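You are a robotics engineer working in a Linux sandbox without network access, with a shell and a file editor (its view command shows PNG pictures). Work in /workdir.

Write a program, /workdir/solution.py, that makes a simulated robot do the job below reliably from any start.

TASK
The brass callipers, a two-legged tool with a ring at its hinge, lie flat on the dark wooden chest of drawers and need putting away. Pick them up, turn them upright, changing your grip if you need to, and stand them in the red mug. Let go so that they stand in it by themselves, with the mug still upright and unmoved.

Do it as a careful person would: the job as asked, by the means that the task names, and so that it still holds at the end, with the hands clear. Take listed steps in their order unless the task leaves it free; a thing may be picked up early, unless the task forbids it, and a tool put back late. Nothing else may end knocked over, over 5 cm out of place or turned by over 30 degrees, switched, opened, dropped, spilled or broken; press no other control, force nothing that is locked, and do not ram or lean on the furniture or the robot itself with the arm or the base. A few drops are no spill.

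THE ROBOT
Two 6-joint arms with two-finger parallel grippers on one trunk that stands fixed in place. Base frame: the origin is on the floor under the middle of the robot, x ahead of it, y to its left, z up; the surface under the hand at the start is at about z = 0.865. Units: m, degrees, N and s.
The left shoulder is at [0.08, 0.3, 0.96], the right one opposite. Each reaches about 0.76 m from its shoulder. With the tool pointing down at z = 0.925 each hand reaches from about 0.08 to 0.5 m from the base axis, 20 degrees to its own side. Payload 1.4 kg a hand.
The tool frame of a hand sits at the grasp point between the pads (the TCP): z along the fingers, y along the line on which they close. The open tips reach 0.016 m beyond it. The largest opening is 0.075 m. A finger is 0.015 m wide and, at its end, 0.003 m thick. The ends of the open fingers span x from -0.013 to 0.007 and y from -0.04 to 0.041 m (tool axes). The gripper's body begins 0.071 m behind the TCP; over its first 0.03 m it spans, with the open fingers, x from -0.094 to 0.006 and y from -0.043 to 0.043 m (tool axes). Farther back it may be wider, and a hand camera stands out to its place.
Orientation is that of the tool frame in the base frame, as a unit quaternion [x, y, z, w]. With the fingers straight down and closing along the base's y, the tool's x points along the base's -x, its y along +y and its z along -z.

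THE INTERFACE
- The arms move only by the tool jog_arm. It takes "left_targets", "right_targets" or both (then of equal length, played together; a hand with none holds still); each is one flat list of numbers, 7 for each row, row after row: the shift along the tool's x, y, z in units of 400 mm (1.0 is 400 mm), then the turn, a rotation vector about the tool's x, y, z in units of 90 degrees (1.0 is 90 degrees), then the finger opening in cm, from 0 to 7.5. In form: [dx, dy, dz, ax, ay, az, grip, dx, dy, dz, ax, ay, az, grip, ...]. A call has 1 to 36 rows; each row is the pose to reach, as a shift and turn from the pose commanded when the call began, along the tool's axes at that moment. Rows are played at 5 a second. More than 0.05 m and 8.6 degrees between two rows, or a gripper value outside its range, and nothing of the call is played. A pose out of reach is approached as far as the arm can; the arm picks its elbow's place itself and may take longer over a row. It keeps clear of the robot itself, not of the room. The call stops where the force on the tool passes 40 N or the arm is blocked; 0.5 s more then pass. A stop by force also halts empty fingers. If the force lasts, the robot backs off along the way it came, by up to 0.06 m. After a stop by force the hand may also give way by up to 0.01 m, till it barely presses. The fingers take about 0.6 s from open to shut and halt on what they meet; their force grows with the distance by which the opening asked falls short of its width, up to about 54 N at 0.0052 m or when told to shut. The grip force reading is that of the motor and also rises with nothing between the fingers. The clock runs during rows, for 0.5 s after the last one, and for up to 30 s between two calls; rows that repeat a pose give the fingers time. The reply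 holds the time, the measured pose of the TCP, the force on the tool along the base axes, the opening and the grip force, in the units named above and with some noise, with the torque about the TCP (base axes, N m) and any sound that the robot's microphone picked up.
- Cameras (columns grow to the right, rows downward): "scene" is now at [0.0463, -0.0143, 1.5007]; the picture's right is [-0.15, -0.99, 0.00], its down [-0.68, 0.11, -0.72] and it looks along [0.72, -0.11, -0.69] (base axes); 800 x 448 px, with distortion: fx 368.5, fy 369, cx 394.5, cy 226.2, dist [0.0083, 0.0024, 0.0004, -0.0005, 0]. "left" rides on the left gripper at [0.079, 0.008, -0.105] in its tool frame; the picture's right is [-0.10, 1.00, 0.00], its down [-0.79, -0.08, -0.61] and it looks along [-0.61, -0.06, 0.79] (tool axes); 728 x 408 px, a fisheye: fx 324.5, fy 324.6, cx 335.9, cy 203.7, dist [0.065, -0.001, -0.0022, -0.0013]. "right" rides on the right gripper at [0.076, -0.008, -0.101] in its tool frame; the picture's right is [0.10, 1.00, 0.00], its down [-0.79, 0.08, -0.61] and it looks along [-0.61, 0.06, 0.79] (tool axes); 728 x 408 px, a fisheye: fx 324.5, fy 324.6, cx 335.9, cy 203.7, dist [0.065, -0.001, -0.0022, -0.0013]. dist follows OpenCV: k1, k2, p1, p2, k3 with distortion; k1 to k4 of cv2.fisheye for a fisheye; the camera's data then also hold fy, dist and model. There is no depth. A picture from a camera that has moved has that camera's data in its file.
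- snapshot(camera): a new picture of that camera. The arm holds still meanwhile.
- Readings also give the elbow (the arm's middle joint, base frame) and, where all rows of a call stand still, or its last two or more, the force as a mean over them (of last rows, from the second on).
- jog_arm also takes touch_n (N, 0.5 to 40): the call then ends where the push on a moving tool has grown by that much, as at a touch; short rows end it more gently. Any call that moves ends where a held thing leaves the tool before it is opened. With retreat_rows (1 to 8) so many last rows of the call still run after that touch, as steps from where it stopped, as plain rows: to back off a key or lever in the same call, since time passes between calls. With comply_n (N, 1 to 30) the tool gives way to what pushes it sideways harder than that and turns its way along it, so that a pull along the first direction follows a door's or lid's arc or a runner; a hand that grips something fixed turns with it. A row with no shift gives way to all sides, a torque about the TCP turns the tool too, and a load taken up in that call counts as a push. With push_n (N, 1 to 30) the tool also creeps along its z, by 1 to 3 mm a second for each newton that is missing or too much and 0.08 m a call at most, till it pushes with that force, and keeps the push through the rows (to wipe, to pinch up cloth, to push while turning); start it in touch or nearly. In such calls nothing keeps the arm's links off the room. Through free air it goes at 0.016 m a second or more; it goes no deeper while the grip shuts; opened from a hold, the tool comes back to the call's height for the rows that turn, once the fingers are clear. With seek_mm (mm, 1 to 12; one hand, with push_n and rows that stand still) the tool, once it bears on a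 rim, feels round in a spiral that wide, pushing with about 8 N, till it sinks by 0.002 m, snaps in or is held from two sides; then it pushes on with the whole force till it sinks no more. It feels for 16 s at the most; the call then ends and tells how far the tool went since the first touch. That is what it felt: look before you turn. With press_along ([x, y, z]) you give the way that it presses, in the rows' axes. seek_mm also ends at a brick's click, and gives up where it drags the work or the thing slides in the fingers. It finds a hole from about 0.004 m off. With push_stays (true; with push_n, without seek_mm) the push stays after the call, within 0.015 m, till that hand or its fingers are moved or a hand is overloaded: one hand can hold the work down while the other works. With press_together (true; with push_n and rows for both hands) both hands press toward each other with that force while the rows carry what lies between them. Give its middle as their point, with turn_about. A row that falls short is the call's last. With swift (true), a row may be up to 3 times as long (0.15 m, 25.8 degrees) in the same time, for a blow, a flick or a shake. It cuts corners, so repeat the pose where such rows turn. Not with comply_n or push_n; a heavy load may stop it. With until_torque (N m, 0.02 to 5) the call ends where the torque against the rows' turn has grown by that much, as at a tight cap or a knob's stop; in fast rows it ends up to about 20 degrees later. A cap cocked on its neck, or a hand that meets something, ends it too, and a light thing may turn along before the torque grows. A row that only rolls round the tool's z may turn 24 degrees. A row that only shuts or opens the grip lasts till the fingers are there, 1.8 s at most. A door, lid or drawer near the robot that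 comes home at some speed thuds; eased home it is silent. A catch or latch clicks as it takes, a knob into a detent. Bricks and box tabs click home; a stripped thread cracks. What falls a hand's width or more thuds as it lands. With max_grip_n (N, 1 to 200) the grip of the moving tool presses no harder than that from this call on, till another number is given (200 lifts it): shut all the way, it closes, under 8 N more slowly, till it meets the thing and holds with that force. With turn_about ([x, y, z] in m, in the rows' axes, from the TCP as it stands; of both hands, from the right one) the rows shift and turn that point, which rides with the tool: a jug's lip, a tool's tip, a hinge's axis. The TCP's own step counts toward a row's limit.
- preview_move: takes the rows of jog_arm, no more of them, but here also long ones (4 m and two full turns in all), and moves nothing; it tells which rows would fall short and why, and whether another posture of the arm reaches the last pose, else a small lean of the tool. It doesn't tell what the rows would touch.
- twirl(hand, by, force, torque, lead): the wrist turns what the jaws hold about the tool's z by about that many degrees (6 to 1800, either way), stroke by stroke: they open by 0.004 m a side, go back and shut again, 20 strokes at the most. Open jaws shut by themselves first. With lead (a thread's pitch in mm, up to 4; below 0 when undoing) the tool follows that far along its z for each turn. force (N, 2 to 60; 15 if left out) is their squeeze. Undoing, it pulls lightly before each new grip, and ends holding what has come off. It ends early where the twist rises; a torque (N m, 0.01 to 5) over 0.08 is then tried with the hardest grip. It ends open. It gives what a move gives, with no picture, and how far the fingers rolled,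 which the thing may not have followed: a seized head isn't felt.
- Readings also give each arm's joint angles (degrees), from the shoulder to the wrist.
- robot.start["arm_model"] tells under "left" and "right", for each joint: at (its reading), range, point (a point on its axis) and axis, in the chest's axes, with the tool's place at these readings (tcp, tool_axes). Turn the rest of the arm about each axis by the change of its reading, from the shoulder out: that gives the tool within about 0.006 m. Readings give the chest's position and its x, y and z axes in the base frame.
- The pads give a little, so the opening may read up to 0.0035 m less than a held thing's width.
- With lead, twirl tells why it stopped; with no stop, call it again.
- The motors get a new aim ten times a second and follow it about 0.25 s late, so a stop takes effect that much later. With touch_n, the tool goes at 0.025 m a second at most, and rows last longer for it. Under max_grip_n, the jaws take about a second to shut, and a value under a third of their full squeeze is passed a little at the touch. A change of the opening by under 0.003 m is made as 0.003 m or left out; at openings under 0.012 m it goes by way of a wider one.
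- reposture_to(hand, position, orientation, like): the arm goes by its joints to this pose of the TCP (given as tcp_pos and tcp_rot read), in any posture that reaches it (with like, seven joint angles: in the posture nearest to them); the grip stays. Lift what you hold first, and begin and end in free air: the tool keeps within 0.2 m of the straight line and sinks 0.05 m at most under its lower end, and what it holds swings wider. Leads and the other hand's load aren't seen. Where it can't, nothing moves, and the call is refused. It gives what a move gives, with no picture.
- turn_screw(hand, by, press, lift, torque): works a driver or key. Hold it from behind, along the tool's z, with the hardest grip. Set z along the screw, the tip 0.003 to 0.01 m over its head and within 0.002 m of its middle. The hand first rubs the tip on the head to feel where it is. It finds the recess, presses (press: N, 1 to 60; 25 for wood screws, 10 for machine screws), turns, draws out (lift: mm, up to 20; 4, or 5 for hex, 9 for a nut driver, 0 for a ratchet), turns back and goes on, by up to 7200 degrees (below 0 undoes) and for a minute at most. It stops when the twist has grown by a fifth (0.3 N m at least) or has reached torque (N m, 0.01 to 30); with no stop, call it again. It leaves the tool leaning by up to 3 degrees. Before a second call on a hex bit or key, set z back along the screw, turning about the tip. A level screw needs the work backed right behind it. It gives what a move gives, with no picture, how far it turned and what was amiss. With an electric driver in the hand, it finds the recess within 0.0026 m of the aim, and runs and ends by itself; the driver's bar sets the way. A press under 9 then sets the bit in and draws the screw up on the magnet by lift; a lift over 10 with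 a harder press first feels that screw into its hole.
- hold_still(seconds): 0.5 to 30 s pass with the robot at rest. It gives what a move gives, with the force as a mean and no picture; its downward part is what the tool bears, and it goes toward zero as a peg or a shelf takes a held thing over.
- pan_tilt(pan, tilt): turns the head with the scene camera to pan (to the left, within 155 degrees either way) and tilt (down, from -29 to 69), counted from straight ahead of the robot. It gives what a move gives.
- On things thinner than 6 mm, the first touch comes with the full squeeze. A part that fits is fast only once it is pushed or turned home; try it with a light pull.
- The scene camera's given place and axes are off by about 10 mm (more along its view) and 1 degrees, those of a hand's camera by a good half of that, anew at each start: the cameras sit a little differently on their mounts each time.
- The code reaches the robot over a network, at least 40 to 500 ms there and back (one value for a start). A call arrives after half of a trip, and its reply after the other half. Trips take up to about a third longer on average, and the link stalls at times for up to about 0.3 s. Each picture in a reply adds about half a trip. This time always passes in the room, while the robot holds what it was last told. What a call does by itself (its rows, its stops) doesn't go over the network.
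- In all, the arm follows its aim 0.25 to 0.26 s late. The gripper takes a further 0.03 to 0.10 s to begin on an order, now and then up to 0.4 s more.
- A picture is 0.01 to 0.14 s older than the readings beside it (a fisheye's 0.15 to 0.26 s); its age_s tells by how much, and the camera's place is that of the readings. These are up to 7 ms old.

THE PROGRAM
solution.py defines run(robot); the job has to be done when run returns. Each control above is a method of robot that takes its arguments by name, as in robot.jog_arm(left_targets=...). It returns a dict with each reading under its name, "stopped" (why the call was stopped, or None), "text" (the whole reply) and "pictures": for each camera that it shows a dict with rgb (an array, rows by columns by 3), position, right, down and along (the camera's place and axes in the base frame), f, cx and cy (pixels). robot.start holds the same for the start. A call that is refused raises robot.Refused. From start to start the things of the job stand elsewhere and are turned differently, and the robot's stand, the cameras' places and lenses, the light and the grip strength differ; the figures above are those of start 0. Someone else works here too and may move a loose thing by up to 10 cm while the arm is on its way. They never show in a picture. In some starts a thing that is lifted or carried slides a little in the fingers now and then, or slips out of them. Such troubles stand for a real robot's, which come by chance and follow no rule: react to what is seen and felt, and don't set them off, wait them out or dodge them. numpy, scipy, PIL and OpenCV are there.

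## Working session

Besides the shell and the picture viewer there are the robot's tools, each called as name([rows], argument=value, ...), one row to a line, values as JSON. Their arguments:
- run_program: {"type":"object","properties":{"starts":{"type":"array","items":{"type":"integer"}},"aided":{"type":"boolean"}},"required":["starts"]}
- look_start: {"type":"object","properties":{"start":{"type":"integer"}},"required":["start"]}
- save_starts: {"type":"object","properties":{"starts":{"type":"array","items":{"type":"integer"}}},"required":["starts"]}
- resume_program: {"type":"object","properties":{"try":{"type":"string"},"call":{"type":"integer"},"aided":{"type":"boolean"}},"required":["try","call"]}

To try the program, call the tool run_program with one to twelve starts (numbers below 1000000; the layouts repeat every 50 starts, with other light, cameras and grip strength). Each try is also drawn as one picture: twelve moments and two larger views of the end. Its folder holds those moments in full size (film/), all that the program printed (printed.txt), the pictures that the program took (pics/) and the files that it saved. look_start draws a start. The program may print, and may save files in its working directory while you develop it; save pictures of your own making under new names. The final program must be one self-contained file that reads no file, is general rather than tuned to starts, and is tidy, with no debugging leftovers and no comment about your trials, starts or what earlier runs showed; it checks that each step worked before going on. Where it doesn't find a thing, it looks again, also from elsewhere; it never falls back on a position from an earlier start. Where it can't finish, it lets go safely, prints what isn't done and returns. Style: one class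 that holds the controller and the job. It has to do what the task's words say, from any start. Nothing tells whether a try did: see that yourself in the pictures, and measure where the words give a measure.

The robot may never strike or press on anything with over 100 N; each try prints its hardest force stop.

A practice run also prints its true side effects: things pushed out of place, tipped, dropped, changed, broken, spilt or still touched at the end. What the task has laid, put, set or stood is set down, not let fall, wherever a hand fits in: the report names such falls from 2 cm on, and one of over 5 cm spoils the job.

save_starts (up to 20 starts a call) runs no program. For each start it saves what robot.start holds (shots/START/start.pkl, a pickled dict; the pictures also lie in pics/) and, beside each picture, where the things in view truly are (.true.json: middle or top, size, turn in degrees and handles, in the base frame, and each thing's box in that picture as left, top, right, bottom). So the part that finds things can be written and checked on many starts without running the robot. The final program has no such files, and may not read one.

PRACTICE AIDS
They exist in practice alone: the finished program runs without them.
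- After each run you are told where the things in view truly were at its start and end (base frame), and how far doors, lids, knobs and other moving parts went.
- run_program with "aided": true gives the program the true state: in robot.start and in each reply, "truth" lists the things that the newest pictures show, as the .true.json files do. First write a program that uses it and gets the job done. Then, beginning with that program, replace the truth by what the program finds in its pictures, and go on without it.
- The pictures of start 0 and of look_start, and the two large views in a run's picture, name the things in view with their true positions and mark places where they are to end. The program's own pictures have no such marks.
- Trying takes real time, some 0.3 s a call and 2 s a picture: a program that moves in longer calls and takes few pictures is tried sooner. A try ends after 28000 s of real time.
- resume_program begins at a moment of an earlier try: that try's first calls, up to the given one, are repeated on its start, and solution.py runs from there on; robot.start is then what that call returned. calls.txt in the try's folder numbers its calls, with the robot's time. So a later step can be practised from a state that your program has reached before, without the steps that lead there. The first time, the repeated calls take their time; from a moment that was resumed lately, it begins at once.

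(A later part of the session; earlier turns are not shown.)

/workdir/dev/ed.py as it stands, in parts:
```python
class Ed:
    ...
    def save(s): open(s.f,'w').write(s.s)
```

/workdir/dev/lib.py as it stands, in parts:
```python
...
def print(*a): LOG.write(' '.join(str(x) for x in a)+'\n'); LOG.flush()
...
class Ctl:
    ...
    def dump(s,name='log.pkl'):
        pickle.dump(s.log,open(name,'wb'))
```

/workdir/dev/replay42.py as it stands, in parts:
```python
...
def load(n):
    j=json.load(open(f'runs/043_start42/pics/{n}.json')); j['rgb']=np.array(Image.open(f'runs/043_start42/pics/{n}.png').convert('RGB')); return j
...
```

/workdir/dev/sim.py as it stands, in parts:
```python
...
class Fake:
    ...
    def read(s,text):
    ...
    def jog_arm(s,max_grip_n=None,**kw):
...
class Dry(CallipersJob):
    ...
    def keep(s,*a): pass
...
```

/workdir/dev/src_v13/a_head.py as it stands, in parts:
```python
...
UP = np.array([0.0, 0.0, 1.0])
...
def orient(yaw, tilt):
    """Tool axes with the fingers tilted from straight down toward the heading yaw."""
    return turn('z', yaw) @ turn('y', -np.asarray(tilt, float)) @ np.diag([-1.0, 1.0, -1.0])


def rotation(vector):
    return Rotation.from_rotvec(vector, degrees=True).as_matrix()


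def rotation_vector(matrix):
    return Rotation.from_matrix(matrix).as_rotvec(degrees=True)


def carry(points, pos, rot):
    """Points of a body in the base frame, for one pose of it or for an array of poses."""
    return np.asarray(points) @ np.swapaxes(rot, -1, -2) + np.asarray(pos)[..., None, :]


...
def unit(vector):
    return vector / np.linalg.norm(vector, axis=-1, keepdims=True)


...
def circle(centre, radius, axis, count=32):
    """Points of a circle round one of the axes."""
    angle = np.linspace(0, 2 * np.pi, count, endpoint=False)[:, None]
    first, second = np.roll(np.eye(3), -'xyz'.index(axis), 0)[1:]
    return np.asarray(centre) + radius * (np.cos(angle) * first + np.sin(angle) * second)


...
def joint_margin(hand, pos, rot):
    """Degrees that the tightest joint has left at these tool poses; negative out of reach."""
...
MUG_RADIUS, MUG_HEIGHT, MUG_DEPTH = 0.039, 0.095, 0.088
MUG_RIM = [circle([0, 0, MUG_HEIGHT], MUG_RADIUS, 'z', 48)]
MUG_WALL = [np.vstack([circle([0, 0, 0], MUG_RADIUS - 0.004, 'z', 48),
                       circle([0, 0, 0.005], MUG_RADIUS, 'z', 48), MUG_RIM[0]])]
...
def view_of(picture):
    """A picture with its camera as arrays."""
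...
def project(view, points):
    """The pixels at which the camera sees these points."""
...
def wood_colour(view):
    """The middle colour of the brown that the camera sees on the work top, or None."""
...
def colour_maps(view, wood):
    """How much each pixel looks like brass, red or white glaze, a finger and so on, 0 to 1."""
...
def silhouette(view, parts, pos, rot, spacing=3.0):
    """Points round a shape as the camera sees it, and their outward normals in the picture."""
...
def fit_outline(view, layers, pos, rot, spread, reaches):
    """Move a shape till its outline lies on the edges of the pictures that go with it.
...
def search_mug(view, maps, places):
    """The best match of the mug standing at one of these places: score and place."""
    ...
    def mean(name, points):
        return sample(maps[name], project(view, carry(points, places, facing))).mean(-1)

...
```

```bash
cd /workdir; cat dev/src/a_head.py > solution.py; cat >> solution.py <<'E'
def run(robot):
    np.set_printoptions(suppress=True,precision=1)
    S={'r':robot.start}
    def pose(): r=S['r']; return np.array(r['right_tcp_pos']),Rotation.from_quat(r['right_tcp_rot']).as_matrix()
    S['aim']=pose()
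    def go(pos,rot,tag,rest=1):
        p0,R0=S['aim']; spin=rotation_vector(rot@R0.T); n=int(np.ceil(max(1,np.linalg.norm(pos-p0)/0.03,np.linalg.norm(spin)/6)))
        rows=[np.r_[(pos-p0)*k@R0/0.4,rotation_vector(R0.T@rotation(spin*k)@R0)/90,4.6] for k in list(np.arange(1,n+1)/n)+[1]*rest]
        r=S['r']=robot.jog_arm(right_targets=np.ravel(rows).tolist()); S['aim']=pos,rot; p,R=pose()
        print(tag,'m%.0f'%joint_margin('right',pos,rot),'lag',(p-pos)*1000,rotation_vector(R@rot.T),[l[:330] for l in r['text'].split('\n') if not l.startswith(('time','left_','right_','chest','head','truth')) and 'joints allow' not in l])
    A=np.array([0.36,-0.25,0.98]),orient(10,10)
    go(np.array([0.3,-0.3,0.95]),orient(0,10),'up'); go(*A,'A')
    for name,B in (('small',(np.array([0.50,-0.25,0.98]),orient(10,10))),('big',(np.array([0.56,-0.25,0.98]),orient(10,10)))):
        go(*B,name,0); go(B[0],B[1],'still',0); go(*A,'back')
        for _ in range(2):
            r=S['r']=robot.reposture_to(hand='right',position=A[0].tolist(),orientation=Rotation.from_matrix(A[1]).as_quat().tolist(),like=list(S['r']['right_joint angles'])) if _ else S['r']
        p,R=pose(); print('reposture',(p-A[0])*1000,rotation_vector(R@A[1].T),r['time'],[l[:200] for l in r['text'].split('\n') if not l.startswith(('time','left_','right_','chest','head','truth')) and 'joints allow' not in l])
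        go(A[0]-[0.1,0,0],A[1],'in'); go(*A,'A')
E
```

```text
(no output)
```

run_program(starts=[42], aided=true)

```text
start 42: the program ran to its end; ended at 20 s after 14 calls; force stops 0; side effects: none; picture: runs/045_start42/film.png
truly, at the start (base frame, m): brass map callipers middle [0.573, -0.02, 0.872], turned -90.0 degrees; red mug top [0.471, 0.087, 0.872], turned 25.0 degrees; magnifying glass middle [0.49, -0.22, 0.874], turned -90.0 degrees; wax tin middle [0.48, -0.42, 0.876], turned -90.0 degrees; plan chest paper drawer middle [0.528, -0.19, 0.754], slid to 0.0 (shut 0.0, open 0.344); duster middle [0.48, -0.55, 0.88]; polishing pad middle [0.63, -0.42, 0.88]; mug middle [0.487, 0.095, 0.912], turned 25.0 degrees; plan chest prints drawer middle [0.528, -0.19, 0.632], slid to 0.0 (shut 0.0, open 0.344); book middle [0.602, 0.403, 0.9], turned -90.0 degrees; book middle [0.606, 0.432, 0.901], turned -90.0 degrees; book middle [0.612, 0.493, 0.911], turned -90.0 degrees; book middle [0.63, 0.463, 0.918], turned -90.0 degrees; wax drawer middle [0.726, -0.3, 1.071], slid to -0.0 (shut 0.0, open 0.104); book middle [0.607, 0.547, 0.893], turned -90.0 degrees; book middle [0.635, 0.519, 0.914], turned -90.0 degrees
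truly, at the end (base frame, m): brass map callipers middle [0.573, -0.02, 0.872], turned -90.0 degrees; red mug top [0.471, 0.087, 0.872], turned 25.0 degrees; magnifying glass middle [0.49, -0.22, 0.874], turned -90.0 degrees; wax tin middle [0.48, -0.42, 0.876], turned -90.0 degrees; mug middle [0.487, 0.095, 0.912], turned 25.0 degrees; plan chest paper drawer middle [0.528, -0.19, 0.754], slid to 0.0 (shut 0.0, open 0.344); book middle [0.602, 0.403, 0.9], turned -90.0 degrees; book middle [0.606, 0.432, 0.901], turned -90.0 degrees; polishing pad middle [0.63, -0.42, 0.88]; duster middle [0.48, -0.55, 0.88]; book middle [0.612, 0.493, 0.911], turned -90.0 degrees; book middle [0.63, 0.463, 0.918], turned -90.0 degrees; wax drawer middle [0.726, -0.3, 1.071], slid to -0.0 (shut 0.0, open 0.104); thread drawer middle [0.726, -0.169, 1.071], slid to 0.0 (shut 0.0, open 0.104); book middle [0.607, 0.547, 0.893], turned -90.0 degrees; plan chest prints drawer middle [0.528, -0.19, 0.632], slid to 0.0 (shut 0.0, open 0.344)
truly, parts that move: plan chest paper drawer slides from 0 (shut) to 344 (open) mm: 0 at the start, 0 to 0 on the way, 0 at the end; plan chest prints drawer slides from 0 (shut) to 344 (open) mm: 0 at the start, 0 to 0 on the way, 0 at the end; wax drawer slides from 0 (shut) to 104 (open) mm: -0 at the start, -0 to -0 on the way, -0 at the end; thread drawer slides from 0 (shut) to 104 (open) mm: 0 at the start, 0 to 0 on the way, 0 at the end; screws drawer slides from 0 (shut) to 104 (open) mm: 0 at the start, 0 to 0 on the way, 0 at the end; corners drawer slides from 0 (shut) to 104 (open) mm: -0 at the start, -0 to -0 on the way, -0 at the end; cord drawer slides from 0 (shut) to 104 (open) mm: -0 at the start, -0 to -0 on the way, -0 at the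 end; tags drawer slides from 0 (shut) to 104 (open) mm: 0 at the start, 0 to 0 on the way, 0 at the end
up m28 lag [ 4.2 -0.4  1.7] [-0.2 -0.6  0.2] []
A m21 lag [-2.5 -1.5  0.2] [-0.2 -0.3  0. ] []
small m5 lag [-2.3 -0.3  0.6] [-0.5  0.7 -0.2] []
still m5 lag [-0.2 -0.1  3. ] [-0.3  0.1 -0.2] []
back m21 lag [-6.1 -3.1 -9.5] [-0.3  2.   0.2] []
reposture [-1.7 -0.6 -4.6] [-0.1  0.9  0.3] 7.8 []
in m20 lag [3.1 0.8 0.1] [ 0.4 -0.3  0.3] []
A m21 lag [-4.9 -0.7  0.4] [-0.5  0.7 -0.2] []
big m-10 lag [-51.3   0.1  -3.7] [-0.4  1.4 -0.2] ['right hand out of reach, approached as far as the arm can: row 6 (row 6: joint 4 at its end (1 is at the shoulder); short by 0.02 m and 0.0 degrees)']
still m-10 lag [-47.9   0.6  -7.6] [-0.4  1.2 -0.2] []
back m21 lag [-53.5  -0.4  -8.4] [0.  1.2 0.3] []
reposture [-3.8  1.1  0.2] [ 0.1 -0.  -0.2] 16.6 []
in m20 lag [4.3 1.6 0.3] [ 0.4 -0.7  0.3] []
A m21 lag [-3.6 -0.4 -0.6] [-0.4  0.4 -0.4] []
```

```bash
cd /workdir; grep -n -B3 -A6 reposture runs/037_start34/solution.py | tail -30 | cut -c1-220; head -c 1200 runs/037_start34/printed.txt; grep -nE 'TROUBLE|^held|^mug|snap left|^aim|^gripped' runs/044_start44/log.txt | sed -n '38,75p' | cut -c1-140; python3 - <<'E'
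from PIL import Image, ImageDraw
def sheet(run,names,out,cols=2,w=728):
    ims=[]
    for n in names:
        im=Image.open(f'runs/{run}/pics/{n}.png').convert('RGB'); im=im.resize((w,int(im.height*w/im.width))); ImageDraw.Draw(im).text((4,4),n,fill=(0,255,0)); ims.append(im)
    h=max(i.height for i in ims); S=Image.new('RGB',(cols*w,h*((len(ims)+cols-1)//cols)))
    for k,i in enumerate(ims): S.paste(i,((k%cols)*w,(k//cols)*h))
    S.save(out)
sheet('044_start44','011_left 163_left 165_left 325_left'.split(),'dev/s44.png')
E
```

```text
16-        print(robot.preview_move(right_targets=[0,0,0,0,0,0,4.6])['text'][-500:])
17-    except Exception as e: print('preview', e)
18-    try:
19:        show('repost', robot.reposture_to(hand='right', position=[0.35,-0.3,1.05], orientation=[0,0.9659,0,0.2588]))
20-    except robot.Refused as e: print('refused', e)
21-    show('still', robot.jog_arm(right_targets=[0,0,0.02,0,0,0,4.6]))
start 238.7 [0.5126, -0.0982, 1.0615] [0.045, 0.638, 0.053, 0.767] [34.9, 12.2, 0.0, 131.0, -66.0, 124.3, 0.7] [0.5, 0.1, 0.6] 0.0 [0.1221, -0.2571, 1.218]
    ["right joints allow a turn about the tool's z of: [110.0, -110.0]", 'stopped in row 12 (right hand): the held thing left the tool; the commanded pose is now the measured one']
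still 240.0 [0.5128, -0.0986, 1.0616] [0.045, 0.638, 0.053, 0.767] [34.8, 12.2, 0.0, 131.0, -66.0, 124.2, 0.8] [0.2, 0.0, -1.1] 0.0 [0.1221, -0.2571, 1.218]
    ["right joints allow a turn about the tool's z of: [110.0, -110.0]", 'stops so far: 1', 'stopped in row 1 (right hand): the arm was blocked; the commanded pose is now the measured one']
open 242.1 [0.5129, -0.0988, 1.0615] [0.045, 0.638, 0.053, 0.767] [34.8, 12.2, 0.0, 131.0, -66.0, 124.2, 0.7] [-0.2, -0.2, -0.4] 0.0462 [0.1221, -0.2571, 1.218]
    ["right joints allow a turn about the tool's z of: [110.0, -110.0]", 'stops so far: 2', 'stopped in row 3 (right hand): the arm was blocked; the commanded pose is now the measured one']
hold 243.7 [0.5129, -0.0988, 1.0615] [0.045, 0.638, 0.053, 0.767] [34.8, 12.2, 0.0, 131.0, -66.0, 124.2, 0.7] [-0.5, -0.4, 0.7] 0.0462 [0.1221, -0.2571, 1.218]
    [204:gripped [2.2, -0.7, 1.8]mm [-0.3867, -0.8299, 0.3705] 0.434
206:mug 0.730 [0.5703, 0.1813, 0.8651] [-0.1214, 0.044, -0.0] (0.342, 0.766)
208:#114 snap left [0.568, 0.187, 1.068] y-45 t9 [0.566, 0.177]
209:mug 0.980 [0.567, 0.1755, 0.888] [-1.3099, -1.5828, 0.0] (0.645, 0.972)
210:held left [1.4, 0.8, -3.5]mm [3.2, -0.4, 1.0] 0.801
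212:#116 snap left [0.568, 0.187, 1.069] y-45 t9 [0.566, 0.177]
213:mug 0.850 [0.5504, 0.1844, 0.8651] [5.7, 4.3, 0.0] (0.334, 0.469)
214:held left [4.5, 4.6, -5.0]mm [1.7, -1.4, 1.0] 0.884
215:aim [8.9, -4.0, 12.9]mm error [22.4, 14.2, -12.5]mm lean [0.13, 0.1154, 0.9848]
219:gripped [2.4, -0.5, 1.9]mm [-0.2767, -1.0628, 0.173] 0.439
221:mug 0.840 [0.5708, 0.1814, 0.8651] [-62.2, 60.7, -0.0]mm (0.580, 0.944)
222:held scene [-1.0, 3.7, -13.6]mm [2.5, 0.8, -0.2] 0.570
224:#122 snap left [0.56, 0.183, 1.07] y-45 t9 [0.566, 0.177]
225:mug 0.850 [0.5828, 0.16, 0.8491] [-0.4, -2.2, 0.0] (0.314, 0.473)
226:held left [-5.0, -4.1, -13.8]mm [1.9, -1.1, 0.9] 0.805
228:#124 snap left [0.559, 0.183, 1.071] y-45 t9 [0.566, 0.177]
229:mug 0.990 [0.566, 0.1763, 0.8885] [-0.6893, -1.2192, -0.0] (0.652, 0.951)
230:held left [0.5, -1.3, 0.2]mm [2.9, -0.1, 0.7] 0.713
231:aim [-6.2, 3.7, 16.6]mm error [17.2, 13.0, -11.4]mm lean [0.138, 0.1216, 0.9829]
236:gripped [2.3, -0.3, 1.8]mm [-0.3741, -0.9232, 0.2879] 0.434
238:mug 0.710 [0.5705, 0.1812, 0.8651] [-86.1, 44.4, -0.0]mm (0.332, 0.734)
240:#131 snap left [0.562, 0.184, 1.086] y-45 t8 [0.566, 0.177]
241:mug 0.980 [0.5661, 0.1759, 0.8886] [-0.881, -1.5766, 0.0] (0.653, 0.945)
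242:held left [1.0, 1.8, -2.5]mm [2.3, -0.3, 0.6] 0.735
244:#133 snap left [0.562, 0.184, 1.087] y-45 t8 [0.566, 0.177]
245:mug 0.840 [0.5537, 0.1841, 0.8636] [6.0, 4.2, 0.0] (0.328, 0.615)
246:held left [3.5, 1.3, -6.1]mm [1.1, -1.6, 1.1] 0.850
247:aim [2.2, -0.7, 28.4]mm error [20.2, 15.0, -14.2]mm lean [0.1159, 0.102, 0.988]
259:gripped [2.3, -0.5, 1.8]mm [-0.488, -0.1556, 0.5863] 0.424
262:#146 snap left [0.559, 0.185, 1.029] y-43 t8 [0.567, 0.178]
263:mug 0.880 [0.5733, 0.1785, 0.8849] [0.1005, -0.9223, -0.0] (0.646, 0.685)
264:TROUBLE legs not seen inside
266:#148 snap left [0.559, 0.185, 1.029] y-43 t8 [0.567, 0.178]
267:mug 0.950 [0.57, 0.1775, 0.8887] [0.4452, -0.1139, -0.0] (0.659, 0.650)
268:TROUBLE legs not seen inside
269:TROUBLE not in
272:gripped [2.4, -0.3, 1.9]mm [-0.3838, 0.3383, 0.4297] 0.443
277:gripped [-3.0, -0.4, -2.4]mm [-0.5888, -0.4375, 0.6268] 0.402
```

View /workdir/dev/s44.png

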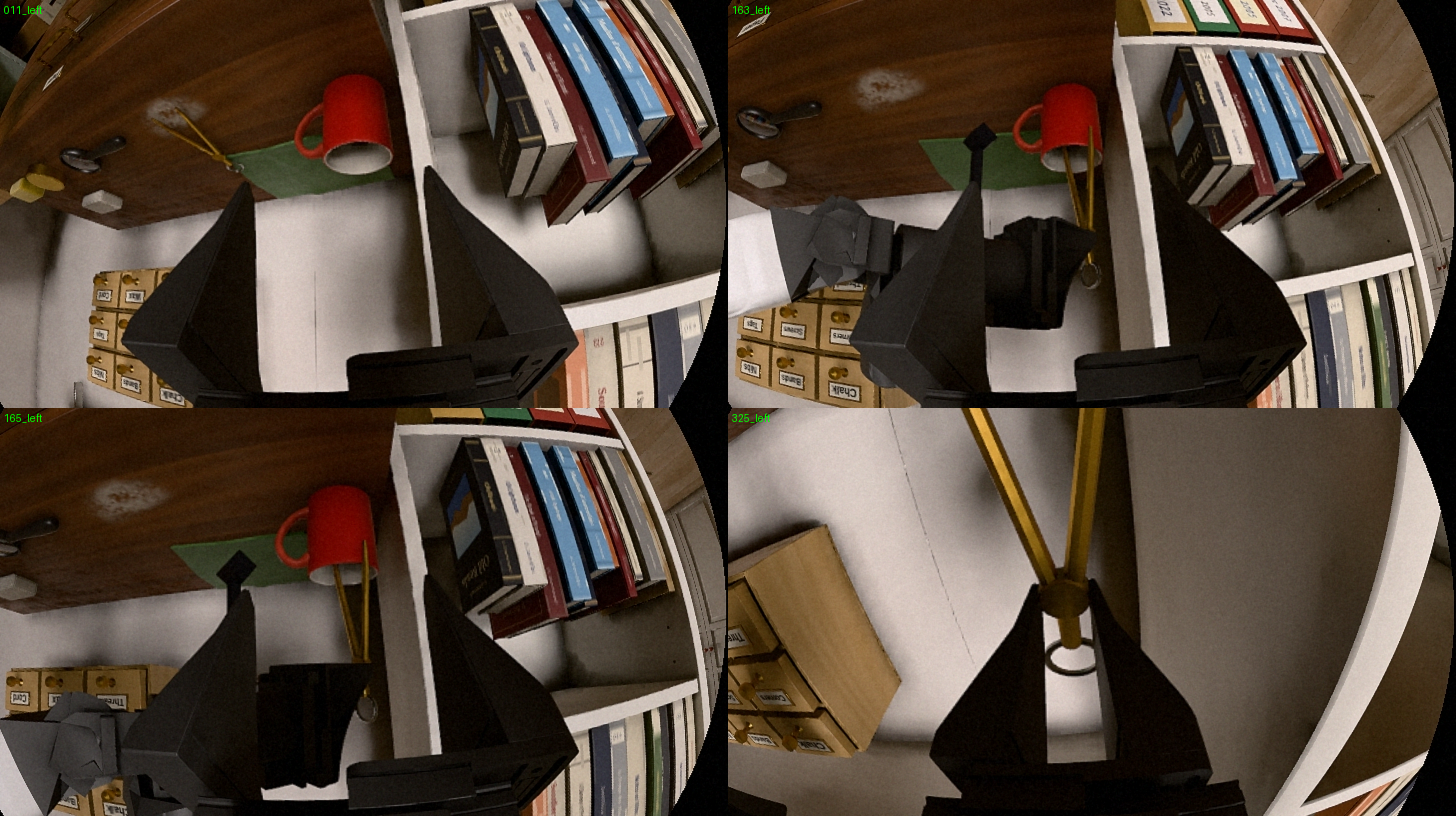

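```bash
cd /workdir; cat > dev/mugfit.py <<'E'
import os; os.environ['OMP_NUM_THREADS']='1'
import pickle,json,sys,glob
exec(open('dev/src/a_head.py').read()+open('dev/src/b_job.py').read())
np.set_printoptions(suppress=True,precision=3,linewidth=200)
K={d['n']:d for t,d in pickle.load(open('runs/044_start44/keep.pkl','rb')) if t=='snap'}
near=np.array([0.5705,0.1813,0.865]); tiles=[]
for n in (K and [k for k in K if K[k]['camera']=='left'][:1])+[114,116,122]:
    v=view_of(K[n]['picture']); w=wood_colour(v); m=colour_maps(v,w)
    ray,span=unit(near-v['pos']),np.arange(-0.06,0.061,0.004); aside=unit(np.cross(ray,UP))
    places=near+np.stack(np.meshgrid(span[5::5],span,span),-1)@[ray,aside,np.cross(aside,ray)]
    sc,pl=search_mug(v,m,places.reshape(-1,3)); L=[(m['red'],MUG_WALL),(m['white'],MUG_RIM)]
    p2,ax,sh=fit_outline(v,L,pl,np.eye(3),[0.02,0.02,0.015,4,4,0.01],(10,7,5,3,2)); print(n,w,sc,pl,p2,rotation_vector(ax),sh)
    c=project(v,p2+0.05*UP).astype(int); row=[]
    for base in (v['rgb'],np.dstack([m['red'],m['white'],m['white']])*255):
        im=cv2.resize(np.ascontiguousarray(base[c[1]-75:c[1]+75,c[0]-75:c[0]+75]).astype(np.uint8),None,fx=2.6,fy=2.6,interpolation=cv2.INTER_LINEAR)
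        for (P,R),col in (((pl,np.eye(3)),(0,0,255)),((p2,ax),(0,255,0))):
            for _,parts in L:
                pts,_=silhouette(v,parts,P,R)
                for q in (project(v,carry(pts,P,R))-c+75.3)*2.6: cv2.circle(im,tuple(q.astype(int).tolist()),1,col,-1)
        row.append(im)
    tiles.append(np.vstack(row))
cv2.imwrite('dev/mugfit.png',np.hstack(tiles)[...,::-1])
E
python3 dev/mugfit.py
```

```text
9 [55.437 29.474  7.089] 0.9048613 [0.604 0.177 0.873] [0.556 0.185 0.887] [ 1.077  7.629 -0.   ] [np.float32(0.62740195), np.float32(0.8300418)]
114 [51.567 27.006  6.531] 0.9833228 [0.626 0.179 0.878] [0.567 0.176 0.888] [-1.29  -1.572  0.   ] [np.float32(0.6448065), np.float32(0.97141653)]
116 [60.677 35.481 13.437] 0.8492811 [0.564 0.171 0.868] [0.549 0.186 0.865] [5.311 3.348 0.   ] [np.float32(0.35711727), np.float32(0.41947374)]
122 [56.169 32.348 11.719] 0.85170174 [0.589 0.148 0.848] [0.573 0.168 0.853] [ 0.072 -1.745  0.   ] [np.float32(0.356488), np.float32(0.50930583)]
```

View /workdir/dev/mugfit.png

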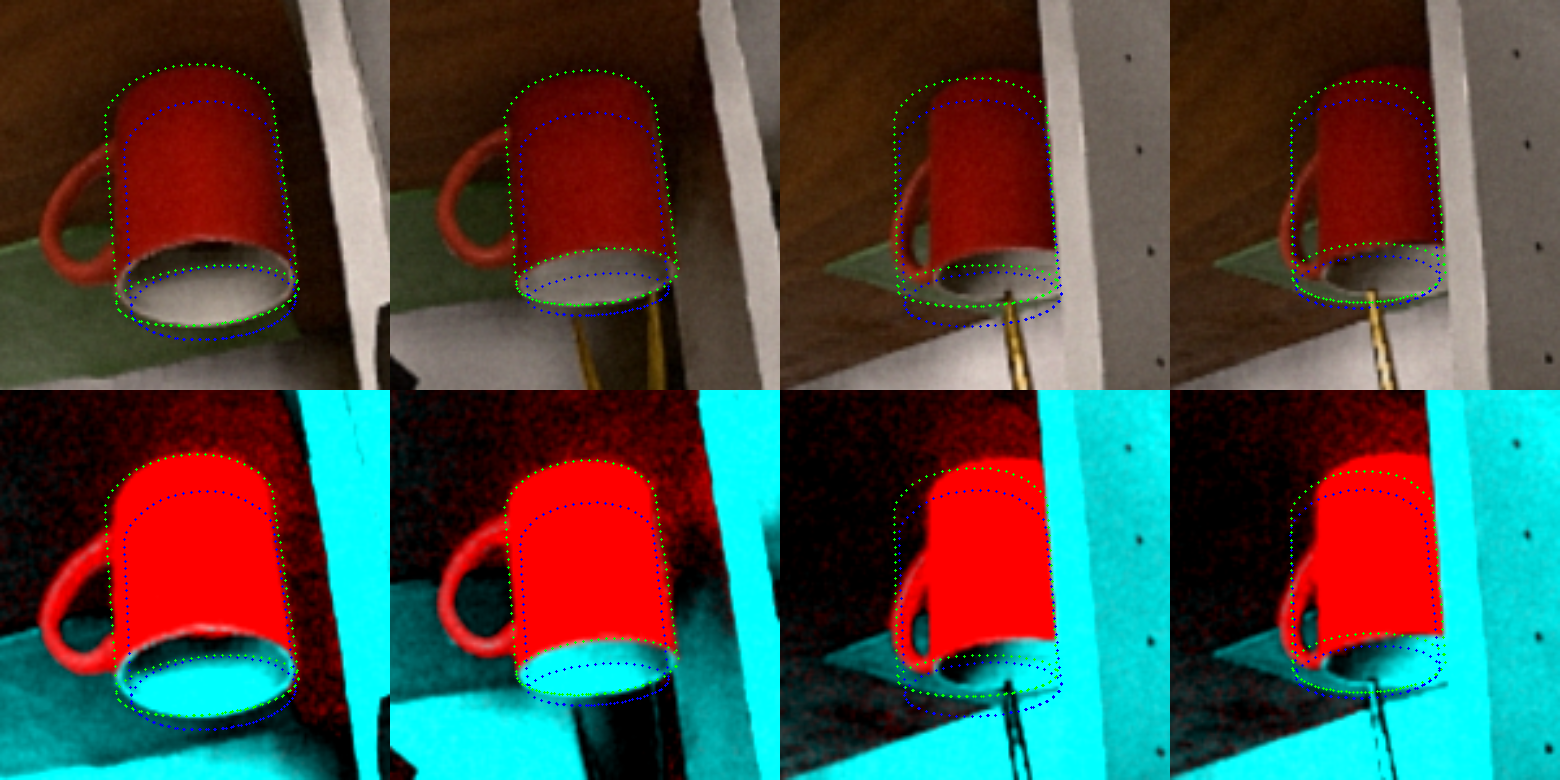

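```bash
cd /workdir; cat > dev/mugset.py <<'E'
import os; os.environ['OMP_NUM_THREADS']='1'
import pickle,glob,re,numpy as np
out=[]
for d in sorted(glob.glob('runs/0*')):
    n=int(d[5:8])
    if n<26 or not os.path.exists(d+'/keep.pkl') or not os.path.exists(d+'/log.txt') or int(d.split('start')[1])%50==34: continue
    try: K={x['n']:x for t,x in pickle.load(open(d+'/keep.pkl','rb')) if t=='snap'}
    except Exception as e: print(d,e); continue
    L=open(d+'/log.txt').read().split('\n'); near=None; shelf=None
    for i,l in enumerate(L):
        if l.startswith('edge'): shelf=np.array([float(x) for x in re.findall(r'-?\d+\.\d+',l)[1:3]])
        m=re.match(r'#(\d+) snap (\w+)',l)
        if not m: continue
        j=i+1
        while j<len(L) and L[j].startswith('edge'): j+=1
        if j>=len(L) or not L[j].startswith('mug '): continue
        f=[float(x) for x in re.findall(r'-?\d+\.\d+',L[j])]
        if m.group(2)=='scene': near=np.array(f[1:4]) if f[-2]>0.42 and f[-1]>0.5 else near
        elif near is not None:
            p=dict(K[int(m.group(1))]['picture']); p['rgb']=None
            out.append(dict(run=d,n=int(m.group(1)),cam=m.group(2),near=near,shelf=shelf,shares=f[-2:],pic=p))
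pickle.dump(out,open('dev/mugset.pkl','wb')); s=np.array([o['shares'] for o in out]); print(len(out))
print(np.percentile(s,[0,1,2,5,10,25,50,75],axis=0).round(2).T)
for o in out:
    eye=np.array(o['pic']['position'])[:2]; k=np.linspace(0.2,1,30)[:,None]; P=eye+k*(o['near'][:2]-eye)
    o['clear']=(np.linalg.norm(np.maximum(o['shelf']-P,0),axis=1)-0.039*k[:,0]).min()
    if o['shares'][0]<0.47 or o['clear']<0.012: print(o['run'][5:],o['n'],o['cam'],o['shares'],'clear %.3f'%o['clear'])
E
python3 dev/mugset.py
```

```text
387
[[0.31 0.34 0.49 0.59 0.63 0.66 0.69 0.72]
 [0.08 0.45 0.47 0.48 0.64 0.77 0.97 1.  ]]
041_start603 63 left [0.632, 1.0] clear 0.007
041_start603 72 left [0.665, 0.992] clear 0.006
041_start628 67 left [0.736, 0.96] clear -0.008
041_start628 79 left [0.745, 0.951] clear -0.008
041_start628 85 left [0.738, 0.946] clear -0.008
044_start44 14 right [0.467, 0.366] clear 0.033
044_start44 105 left [0.402, 0.468] clear -0.027
044_start44 116 left [0.334, 0.469] clear -0.027
044_start44 122 left [0.314, 0.473] clear -0.027
044_start44 133 left [0.328, 0.615] clear -0.027
044_start44 156 left [0.344, 0.52] clear -0.028
044_start44 165 left [0.315, 0.466] clear -0.028
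```

```bash
cd /workdir; cat > dev/mugvar.py <<'E'
import os; os.environ['OMP_NUM_THREADS']=os.environ['OPENBLAS_NUM_THREADS']='1'
import pickle,sys,time
exec(open('dev/src/a_head.py').read())
np.set_printoptions(suppress=True,precision=3,linewidth=200)
S=pickle.load(open('dev/mugset.pkl','rb'))
def views(run):
    K={x['n']:x for t,x in pickle.load(open(run+'/keep.pkl','rb')) if t=='snap'}
    for o in S:
        if o['run']==run:
            v=view_of(K[o['n']]['picture']); w=wood_colour(v); yield o,v,colour_maps(v,w if w is not None else (80,45,15))
SP,RE=[0.02,0.02,0.015,4,4,0.01],(10,7,5,3,2)
def one(run):
    res=[]
    for o,v,m in views(run):
        near=o['near']; ray,span=unit(near-v['pos']),np.arange(-0.06,0.061,0.004); aside=unit(np.cross(ray,UP))
        places=near+np.stack(np.meshgrid(span[5::5],span,span),-1)@[ray,aside,np.cross(aside,ray)]
        sc,pl=search_mug(v,m,places.reshape(-1,3)); L=[(m['red'],MUG_WALL),(m['white'],MUG_RIM)]
        old=fit_outline(v,L,pl,np.eye(3),SP,RE)
        L3=L+[(1-m['red'],MUG_RIM)]; t=time.process_time()
        down=np.cross(aside,ray)
        new=[fit_outline(v,L3,pl+a*aside+b*down,np.eye(3),SP,RE) for a,b in ((0,0),(-0.016,0),(0.016,0),(0,-0.012),(-0.016,-0.012),(0.016,-0.012))]
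        res.append(dict(run=run[5:],n=o['n'],eye=v['pos'],near=near,old=old,new=new,t=time.process_time()-t,sc=sc))
    return res
if __name__=='__main__':
    from multiprocessing import Pool
    runs=sorted({o['run'] for o in S})
    if len(sys.argv)>1: runs=[r for r in runs if sys.argv[1] in r]
    R=sum(Pool(2).map(one,runs,1),[]); pickle.dump(R,open('dev/mugvar.pkl','wb')); print(len(R),np.mean([r['t'] for r in R]))
E
time python3 dev/mugvar.py 044_start44; python3 - <<'E'
import pickle
exec(open('/workdir/dev/src/a_head.py').read())
np.set_printoptions(suppress=True,precision=2,linewidth=200)
for r in pickle.load(open('/workdir/dev/mugvar.pkl','rb')):
    f=lambda x:'%s %s %s'%(((x[0]+MUG_HEIGHT*x[1][:,2]-MUG_HEIGHT*UP-r['near'])*1000).round(0),rotation_vector(x[1])[:2].round(1),np.array(x[2]))
    k=int(np.argmax([sum(x[2]) for x in r['new']]))
    if r['n']<170: print(r['n'],'old',f(r['old']),'| new',k,f(r['new'][k]))
E
```

```text
31 0.17770214948387106
9 old [ 8. 14. 20.] [1.3 7.8] [0.6  0.83] | new 3 [ 4. 14. 16.] [ 0.6 -0. ] [0.63 0.78 0.53]
14 old [-7. -7. 10.] [-0.4 -5.6] [0.48 0.38] | new 3 [4. 4. 1.] [-2.2 -2.3] [0.61 0.73 0.48]
19 old [ 5. 14. 23.] [3.3 9.2] [0.59 0.82] | new 5 [ 4. 14. 17.] [1.1 0.2] [0.58 0.71 0.54]
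105 old [ 43. -47. -31.] [-1.7 -2.1] [0.41 0.47] | new 0 [ 38. -39. -27.] [-3.2 -0.2] [0.37 0.46 0.43]
107 old [-9. -3. 25.] [-0.7 -1.6] [0.66 0.97] | new 2 [-10.  -3.  26.] [-0.7 -1.4] [0.66 0.97 0.48]
114 old [-6. -4. 23.] [-1.3 -1.6] [0.64 0.97] | new 1 [-6. -4. 23.] [-1.1 -1.2] [0.66 0.98 0.48]
116 old [-15.  -5.  -0.] [5.5 3.7] [0.37 0.44] | new 4 [-11.  15.  -0.] [2.2 1.6] [0.38 0.48 0.38]
122 old [ 42. -42. -33.] [-2.3 -1.4] [0.39 0.48] | new 1 [ 40. -39. -30.] [-2.7 -0.3] [0.39 0.5  0.44]
124 old [-7. -4. 23.] [-0.7 -1.2] [0.65 0.95] | new 5 [-7. -4. 24.] [-0.7 -1.2] [0.65 0.94 0.5 ]
131 old [-7. -4. 23.] [-0.9 -1.6] [0.65 0.95] | new 4 [-7. -4. 24.] [-0.9 -1.3] [0.65 0.95 0.49]
133 old [ -7. -10.  -4.] [5.8 3.8] [0.31 0.6 ] | new 1 [ 33. -33. -26.] [-2.9 -0.6] [0.4  0.46 0.4 ]
146 old [ 1. -3. 20.] [ 0.1 -0.9] [0.65 0.68] | new 2 [ 2. -3. 21.] [0.3 2. ] [0.64 0.58 0.53]
148 old [-1. -5. 24.] [ 0.5 -0.1] [0.66 0.65] | new 4 [-1. -5. 23.] [0.4 0. ] [0.66 0.66 0.45]
156 old [-12.  -7.  -0.] [5.5 3.6] [0.34 0.52] | new 4 [-9. 15.  1.] [2.4 1.4] [0.37 0.48 0.38]
158 old [-9.  0. 26.] [-0.8 -2. ] [0.61 0.94] | new 5 [-9.  0. 26.] [-0.7 -1.7] [0.6  0.94 0.47]
163 old [-6. -5. 23.] [-1.2 -1.6] [0.66 0.96] | new 4 [-6. -5. 23.] [-1.  -1.3] [0.64 0.96 0.51]
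165 old [-16.  -5.  -1.] [5.6 4.2] [0.32 0.54] | new 4 [-10.  15.  -2.] [2.3 1.9] [0.37 0.52 0.36]
real	0m11.130s
user	0m9.804s
sys	0m1.271s
```

```bash
cd /workdir; sed -i 's/np.meshgrid(span\[5::5\],span,span),-1)@\[ray,aside,np.cross(aside,ray)\]$/&\n        near_places=near+np.stack(np.meshgrid([-0.02,0,0.02],span,span),-1)@[ray,aside,np.cross(aside,ray)]/; s/        down=np.cross(aside,ray)/        down=np.cross(aside,ray); sc,pl=search_mug(v,m,near_places.reshape(-1,3))/' dev/mugvar.py; time python3 dev/mugvar.py; cat > dev/mugrep.py <<'E'
import pickle
exec(open('/workdir/dev/src/a_head.py').read())
np.set_printoptions(suppress=True,precision=2,linewidth=200)
R=pickle.load(open('/workdir/dev/mugvar.pkl','rb')); A=[]
for r in R:
    ray=unit(r['near']+MUG_HEIGHT*UP-r['eye']); aside=unit(np.cross(ray,UP)); F=np.array([ray,aside,np.cross(aside,ray)]).T
    off=lambda x:(x[0]+MUG_HEIGHT*x[1][:,2]-MUG_HEIGHT*UP-r['near'])@F*1000
    f=lambda x:'%s %s %s'%(off(x).round(0),rotation_vector(x[1])[:2].round(1),np.array(x[2]))
    k=int(np.argmax([sum(x[2])-max(0,abs(off(x)[0])-30)/50 for x in r['new']])); b=r['new'][k]
    d=off(b)-off(r['old']); A.append([*d,np.linalg.norm(rotation_vector(r['old'][1])),np.linalg.norm(rotation_vector(b[1])),off(b)[0],*b[2]])
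    if abs(d[1])>1.5 or abs(d[2])>3 or abs(d[0])>12 or b[2][0]<0.5: print(r['run'],r['n'],'old',f(r['old']),'| new',k,f(b))
A=np.array(A); print(np.percentile(A,[0,1,5,50,95,99,100],axis=0).T)
E
python3 dev/mugrep.py
```

```text
387 0.21975345927648585
044_start44 9 old [ -7. -16.  19.] [1.3 7.8] [0.6  0.83] | new 3 [-10. -15.  14.] [ 0.7 -0.1] [0.61 0.78 0.52]
044_start44 14 old [-13.   0.   6.] [-0.4 -5.6] [0.48 0.38] | new 3 [ 5. -0.  3.] [-2.2 -2.3] [0.61 0.73 0.48]
044_start44 19 old [-10. -15.  20.] [3.3 9.2] [0.59 0.82] | new 4 [-10. -15.  14.] [1.1 0.1] [0.58 0.7  0.55]
044_start44 105 old [70.  5. -7.] [-1.7 -2.1] [0.41 0.47] | new 1 [24.  2. -4.] [-4.8  1.4] [0.21 0.57 0.44]
044_start44 116 old [-7. 14. -3.] [5.5 3.7] [0.37 0.44] | new 4 [-17.  -4.  -7.] [2.2 1.6] [0.38 0.48 0.38]
044_start44 122 old [ 68.   3. -10.] [-2.3 -1.4] [0.39 0.48] | new 0 [13.  3. -7.] [-3.6  3.7] [0.2  0.6  0.44]
044_start44 133 old [ 2. 12. -3.] [5.8 3.8] [0.31 0.6 ] | new 3 [ 1.  4. -6.] [-2.9  4.2] [0.21 0.6  0.44]
044_start44 156 old [-4. 14. -2.] [5.5 3.6] [0.34 0.52] | new 4 [-16.  -5.  -5.] [2.4 1.4] [0.37 0.48 0.38]
044_start44 165 old [-7. 14. -4.] [5.6 4.2] [0.32 0.54] | new 4 [-16.  -4.  -8.] [2.3 1.9] [0.37 0.52 0.36]
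044_start44 278 old [-10.  -3.   8.] [-9.3  1.9] [0.58 0.24] | new 3 [-1. -2.  3.] [-2.6 -1.9] [0.59 0.46 0.47]
044_start44 280 old [-46.  -2.  15.] [-6.9 -0.4] [0.52 0.18] | new 5 [ 1. -4.  1.] [-2.5 -1.8] [0.6  0.44 0.49]
044_start44 305 old [-6. -3.  6.] [-8.2  0.9] [0.58 0.27] | new 4 [-0. -2.  3.] [-2.6 -2. ] [0.58 0.47 0.46]
[[-54.77  -8.71  -3.11  -0.12   1.25   4.94  47.45]
 [-18.66  -4.16  -0.47   0.11   0.53   0.96   1.18]
 [-14.29  -4.31   0.03   0.33   0.78   1.71   2.82]
 [  0.33   0.47   1.01   2.92   4.65   7.14   9.81]
 [  0.11   0.31   0.77   2.37   4.41   5.25   6.24]
 [-40.51 -28.96 -23.01  -7.55   7.4   14.72  24.32]
 [  0.2    0.37   0.6    0.71   0.74   0.75   0.76]
 [  0.44   0.47   0.67   0.99   1.     1.     1.  ]
 [  0.36   0.44   0.46   0.49   0.57   0.62   0.64]]
real	1m17.217s
user	2m5.071s
sys	0m17.095s
```

```bash
cd /workdir; sed -i 's/for a,b in ((0,0),(-0.016,0),(0.016,0),(0,-0.012),(-0.016,-0.012),(0.016,-0.012))/for a,b in product((-0.02,-0.01,0,0.01,0.02),(0,-0.012))/' dev/mugvar.py; python3 dev/mugvar.py 044_start44; python3 dev/mugrep.py | grep start; python3 - <<'E'
import pickle
exec(open('/workdir/dev/src/a_head.py').read())
np.set_printoptions(suppress=True,precision=2,linewidth=200)
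for r in pickle.load(open('/workdir/dev/mugvar.pkl','rb')):
    if r['n'] not in (105,116,122): continue
    ray=unit(r['near']+MUG_HEIGHT*UP-r['eye']); aside=unit(np.cross(ray,UP)); F=np.array([ray,aside,np.cross(aside,ray)]).T
    off=lambda x:(x[0]+MUG_HEIGHT*x[1][:,2]-MUG_HEIGHT*UP-r['near'])@F*1000
    for x in r['new']: print(r['n'],off(x).round(0),rotation_vector(x[1])[:2].round(1),np.array(x[2]))
E
```

```text
31 0.33678805748387103
044_start44 9 old [ -7. -16.  19.] [1.3 7.8] [0.6  0.83] | new 6 [-10. -15.  14.] [ 0.6 -0.1] [0.62 0.78 0.54]
044_start44 14 old [-13.   0.   6.] [-0.4 -5.6] [0.48 0.38] | new 7 [ 5. -0.  3.] [-2.2 -2.3] [0.61 0.73 0.48]
044_start44 19 old [-10. -15.  20.] [3.3 9.2] [0.59 0.82] | new 9 [-10. -15.  14.] [0.9 0. ] [0.58 0.7  0.55]
044_start44 105 old [70.  5. -7.] [-1.7 -2.1] [0.41 0.47] | new 1 [-18.  -4.  -5.] [2.3 1.2] [0.37 0.51 0.36]
044_start44 116 old [-7. 14. -3.] [5.5 3.7] [0.37 0.44] | new 1 [-16.  -4.  -7.] [2.2 1.5] [0.39 0.48 0.38]
044_start44 122 old [ 68.   3. -10.] [-2.3 -1.4] [0.39 0.48] | new 1 [18.  2. -7.] [-3.7  3.1] [0.27 0.58 0.44]
044_start44 133 old [ 2. 12. -3.] [5.8 3.8] [0.31 0.6 ] | new 1 [-16.  -5.  -7.] [2.6 1.5] [0.39 0.49 0.39]
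044_start44 156 old [-4. 14. -2.] [5.5 3.6] [0.34 0.52] | new 1 [-17.  -5.  -5.] [2.4 1.4] [0.37 0.48 0.38]
044_start44 165 old [-7. 14. -4.] [5.6 4.2] [0.32 0.54] | new 1 [-16.  -4.  -8.] [2.3 1.9] [0.37 0.53 0.36]
044_start44 278 old [-10.  -3.   8.] [-9.3  1.9] [0.58 0.24] | new 9 [-1. -2.  3.] [-2.7 -1.9] [0.6  0.45 0.48]
044_start44 280 old [-46.  -2.  15.] [-6.9 -0.4] [0.52 0.18] | new 2 [ 1. -4.  1.] [-2.4 -1.8] [0.58 0.44 0.49]
044_start44 305 old [-6. -3.  6.] [-8.2  0.9] [0.58 0.27] | new 9 [ 1. -2.  3.] [-2.9 -2. ] [0.58 0.48 0.47]
105 [-18.  -4.  -5.] [2.2 1.2] [0.37 0.51 0.36]
105 [-18.  -4.  -5.] [2.3 1.2] [0.37 0.51 0.36]
105 [23.  2. -4.] [-4.8  1.3] [0.19 0.54 0.43]
105 [ 2.  4. -5.] [-3.6  4.1] [0.23 0.55 0.43]
105 [-12.   7.  -5.] [-1.9  4.5] [0.21 0.49 0.36]
105 [-12.   7.  -5.] [-1.7  4.5] [0.24 0.49 0.34]
105 [-11.   7.  -5.] [-2.   4.8] [0.23 0.51 0.37]
105 [-12.   6.  -5.] [-2.   5.2] [0.25 0.51 0.38]
105 [-10.  10.  -5.] [-0.5  2.4] [0.39 0.52 0.25]
105 [-12.   7.  -5.] [-2.  5.] [0.24 0.54 0.38]
116 [-17.  -4.  -7.] [2.2 1.5] [0.38 0.44 0.38]
116 [-16.  -4.  -7.] [2.2 1.5] [0.39 0.48 0.38]
116 [27.  2. -6.] [-5.   0.5] [0.17 0.55 0.44]
116 [-0.  4. -6.] [-3.3  3.9] [0.21 0.49 0.43]
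116 [-9.  5. -6.] [-2.4  5.2] [0.23 0.46 0.44]
116 [-8.  5. -6.] [-2.5  5.2] [0.24 0.49 0.44]
116 [-12.  10.  -7.] [-0.6  1.7] [0.39 0.48 0.19]
116 [-10.   6.  -6.] [-2.   5.4] [0.21 0.45 0.38]
116 [-10.  13.  -4.] [3.6 2.4] [0.38 0.37 0.22]
116 [-12.   6.  -7.] [-1.8  5.5] [0.23 0.44 0.43]
122 [44.  1. -7.] [-4.4 -0.7] [0.25 0.58 0.43]
122 [18.  2. -7.] [-3.7  3.1] [0.27 0.58 0.44]
122 [45.  1. -7.] [-4.5 -0.7] [0.25 0.63 0.43]
122 [20.  2. -7.] [-3.9  2.7] [0.22 0.6  0.44]
122 [13.  3. -7.] [-3.6  3.7] [0.2  0.6  0.44]
122 [ 5.  3. -7.] [-3.   4.3] [0.25 0.54 0.42]
122 [-2.  4. -7.] [-2.2  5.5] [0.2  0.51 0.43]
122 [-8.  5. -7.] [-1.7  5.7] [0.22 0.48 0.4 ]
122 [ 3. 11. -5.] [3.3 1.8] [0.31 0.45 0.22]
122 [-7.  5. -8.] [-1.8  6. ] [0.23 0.49 0.42]
```

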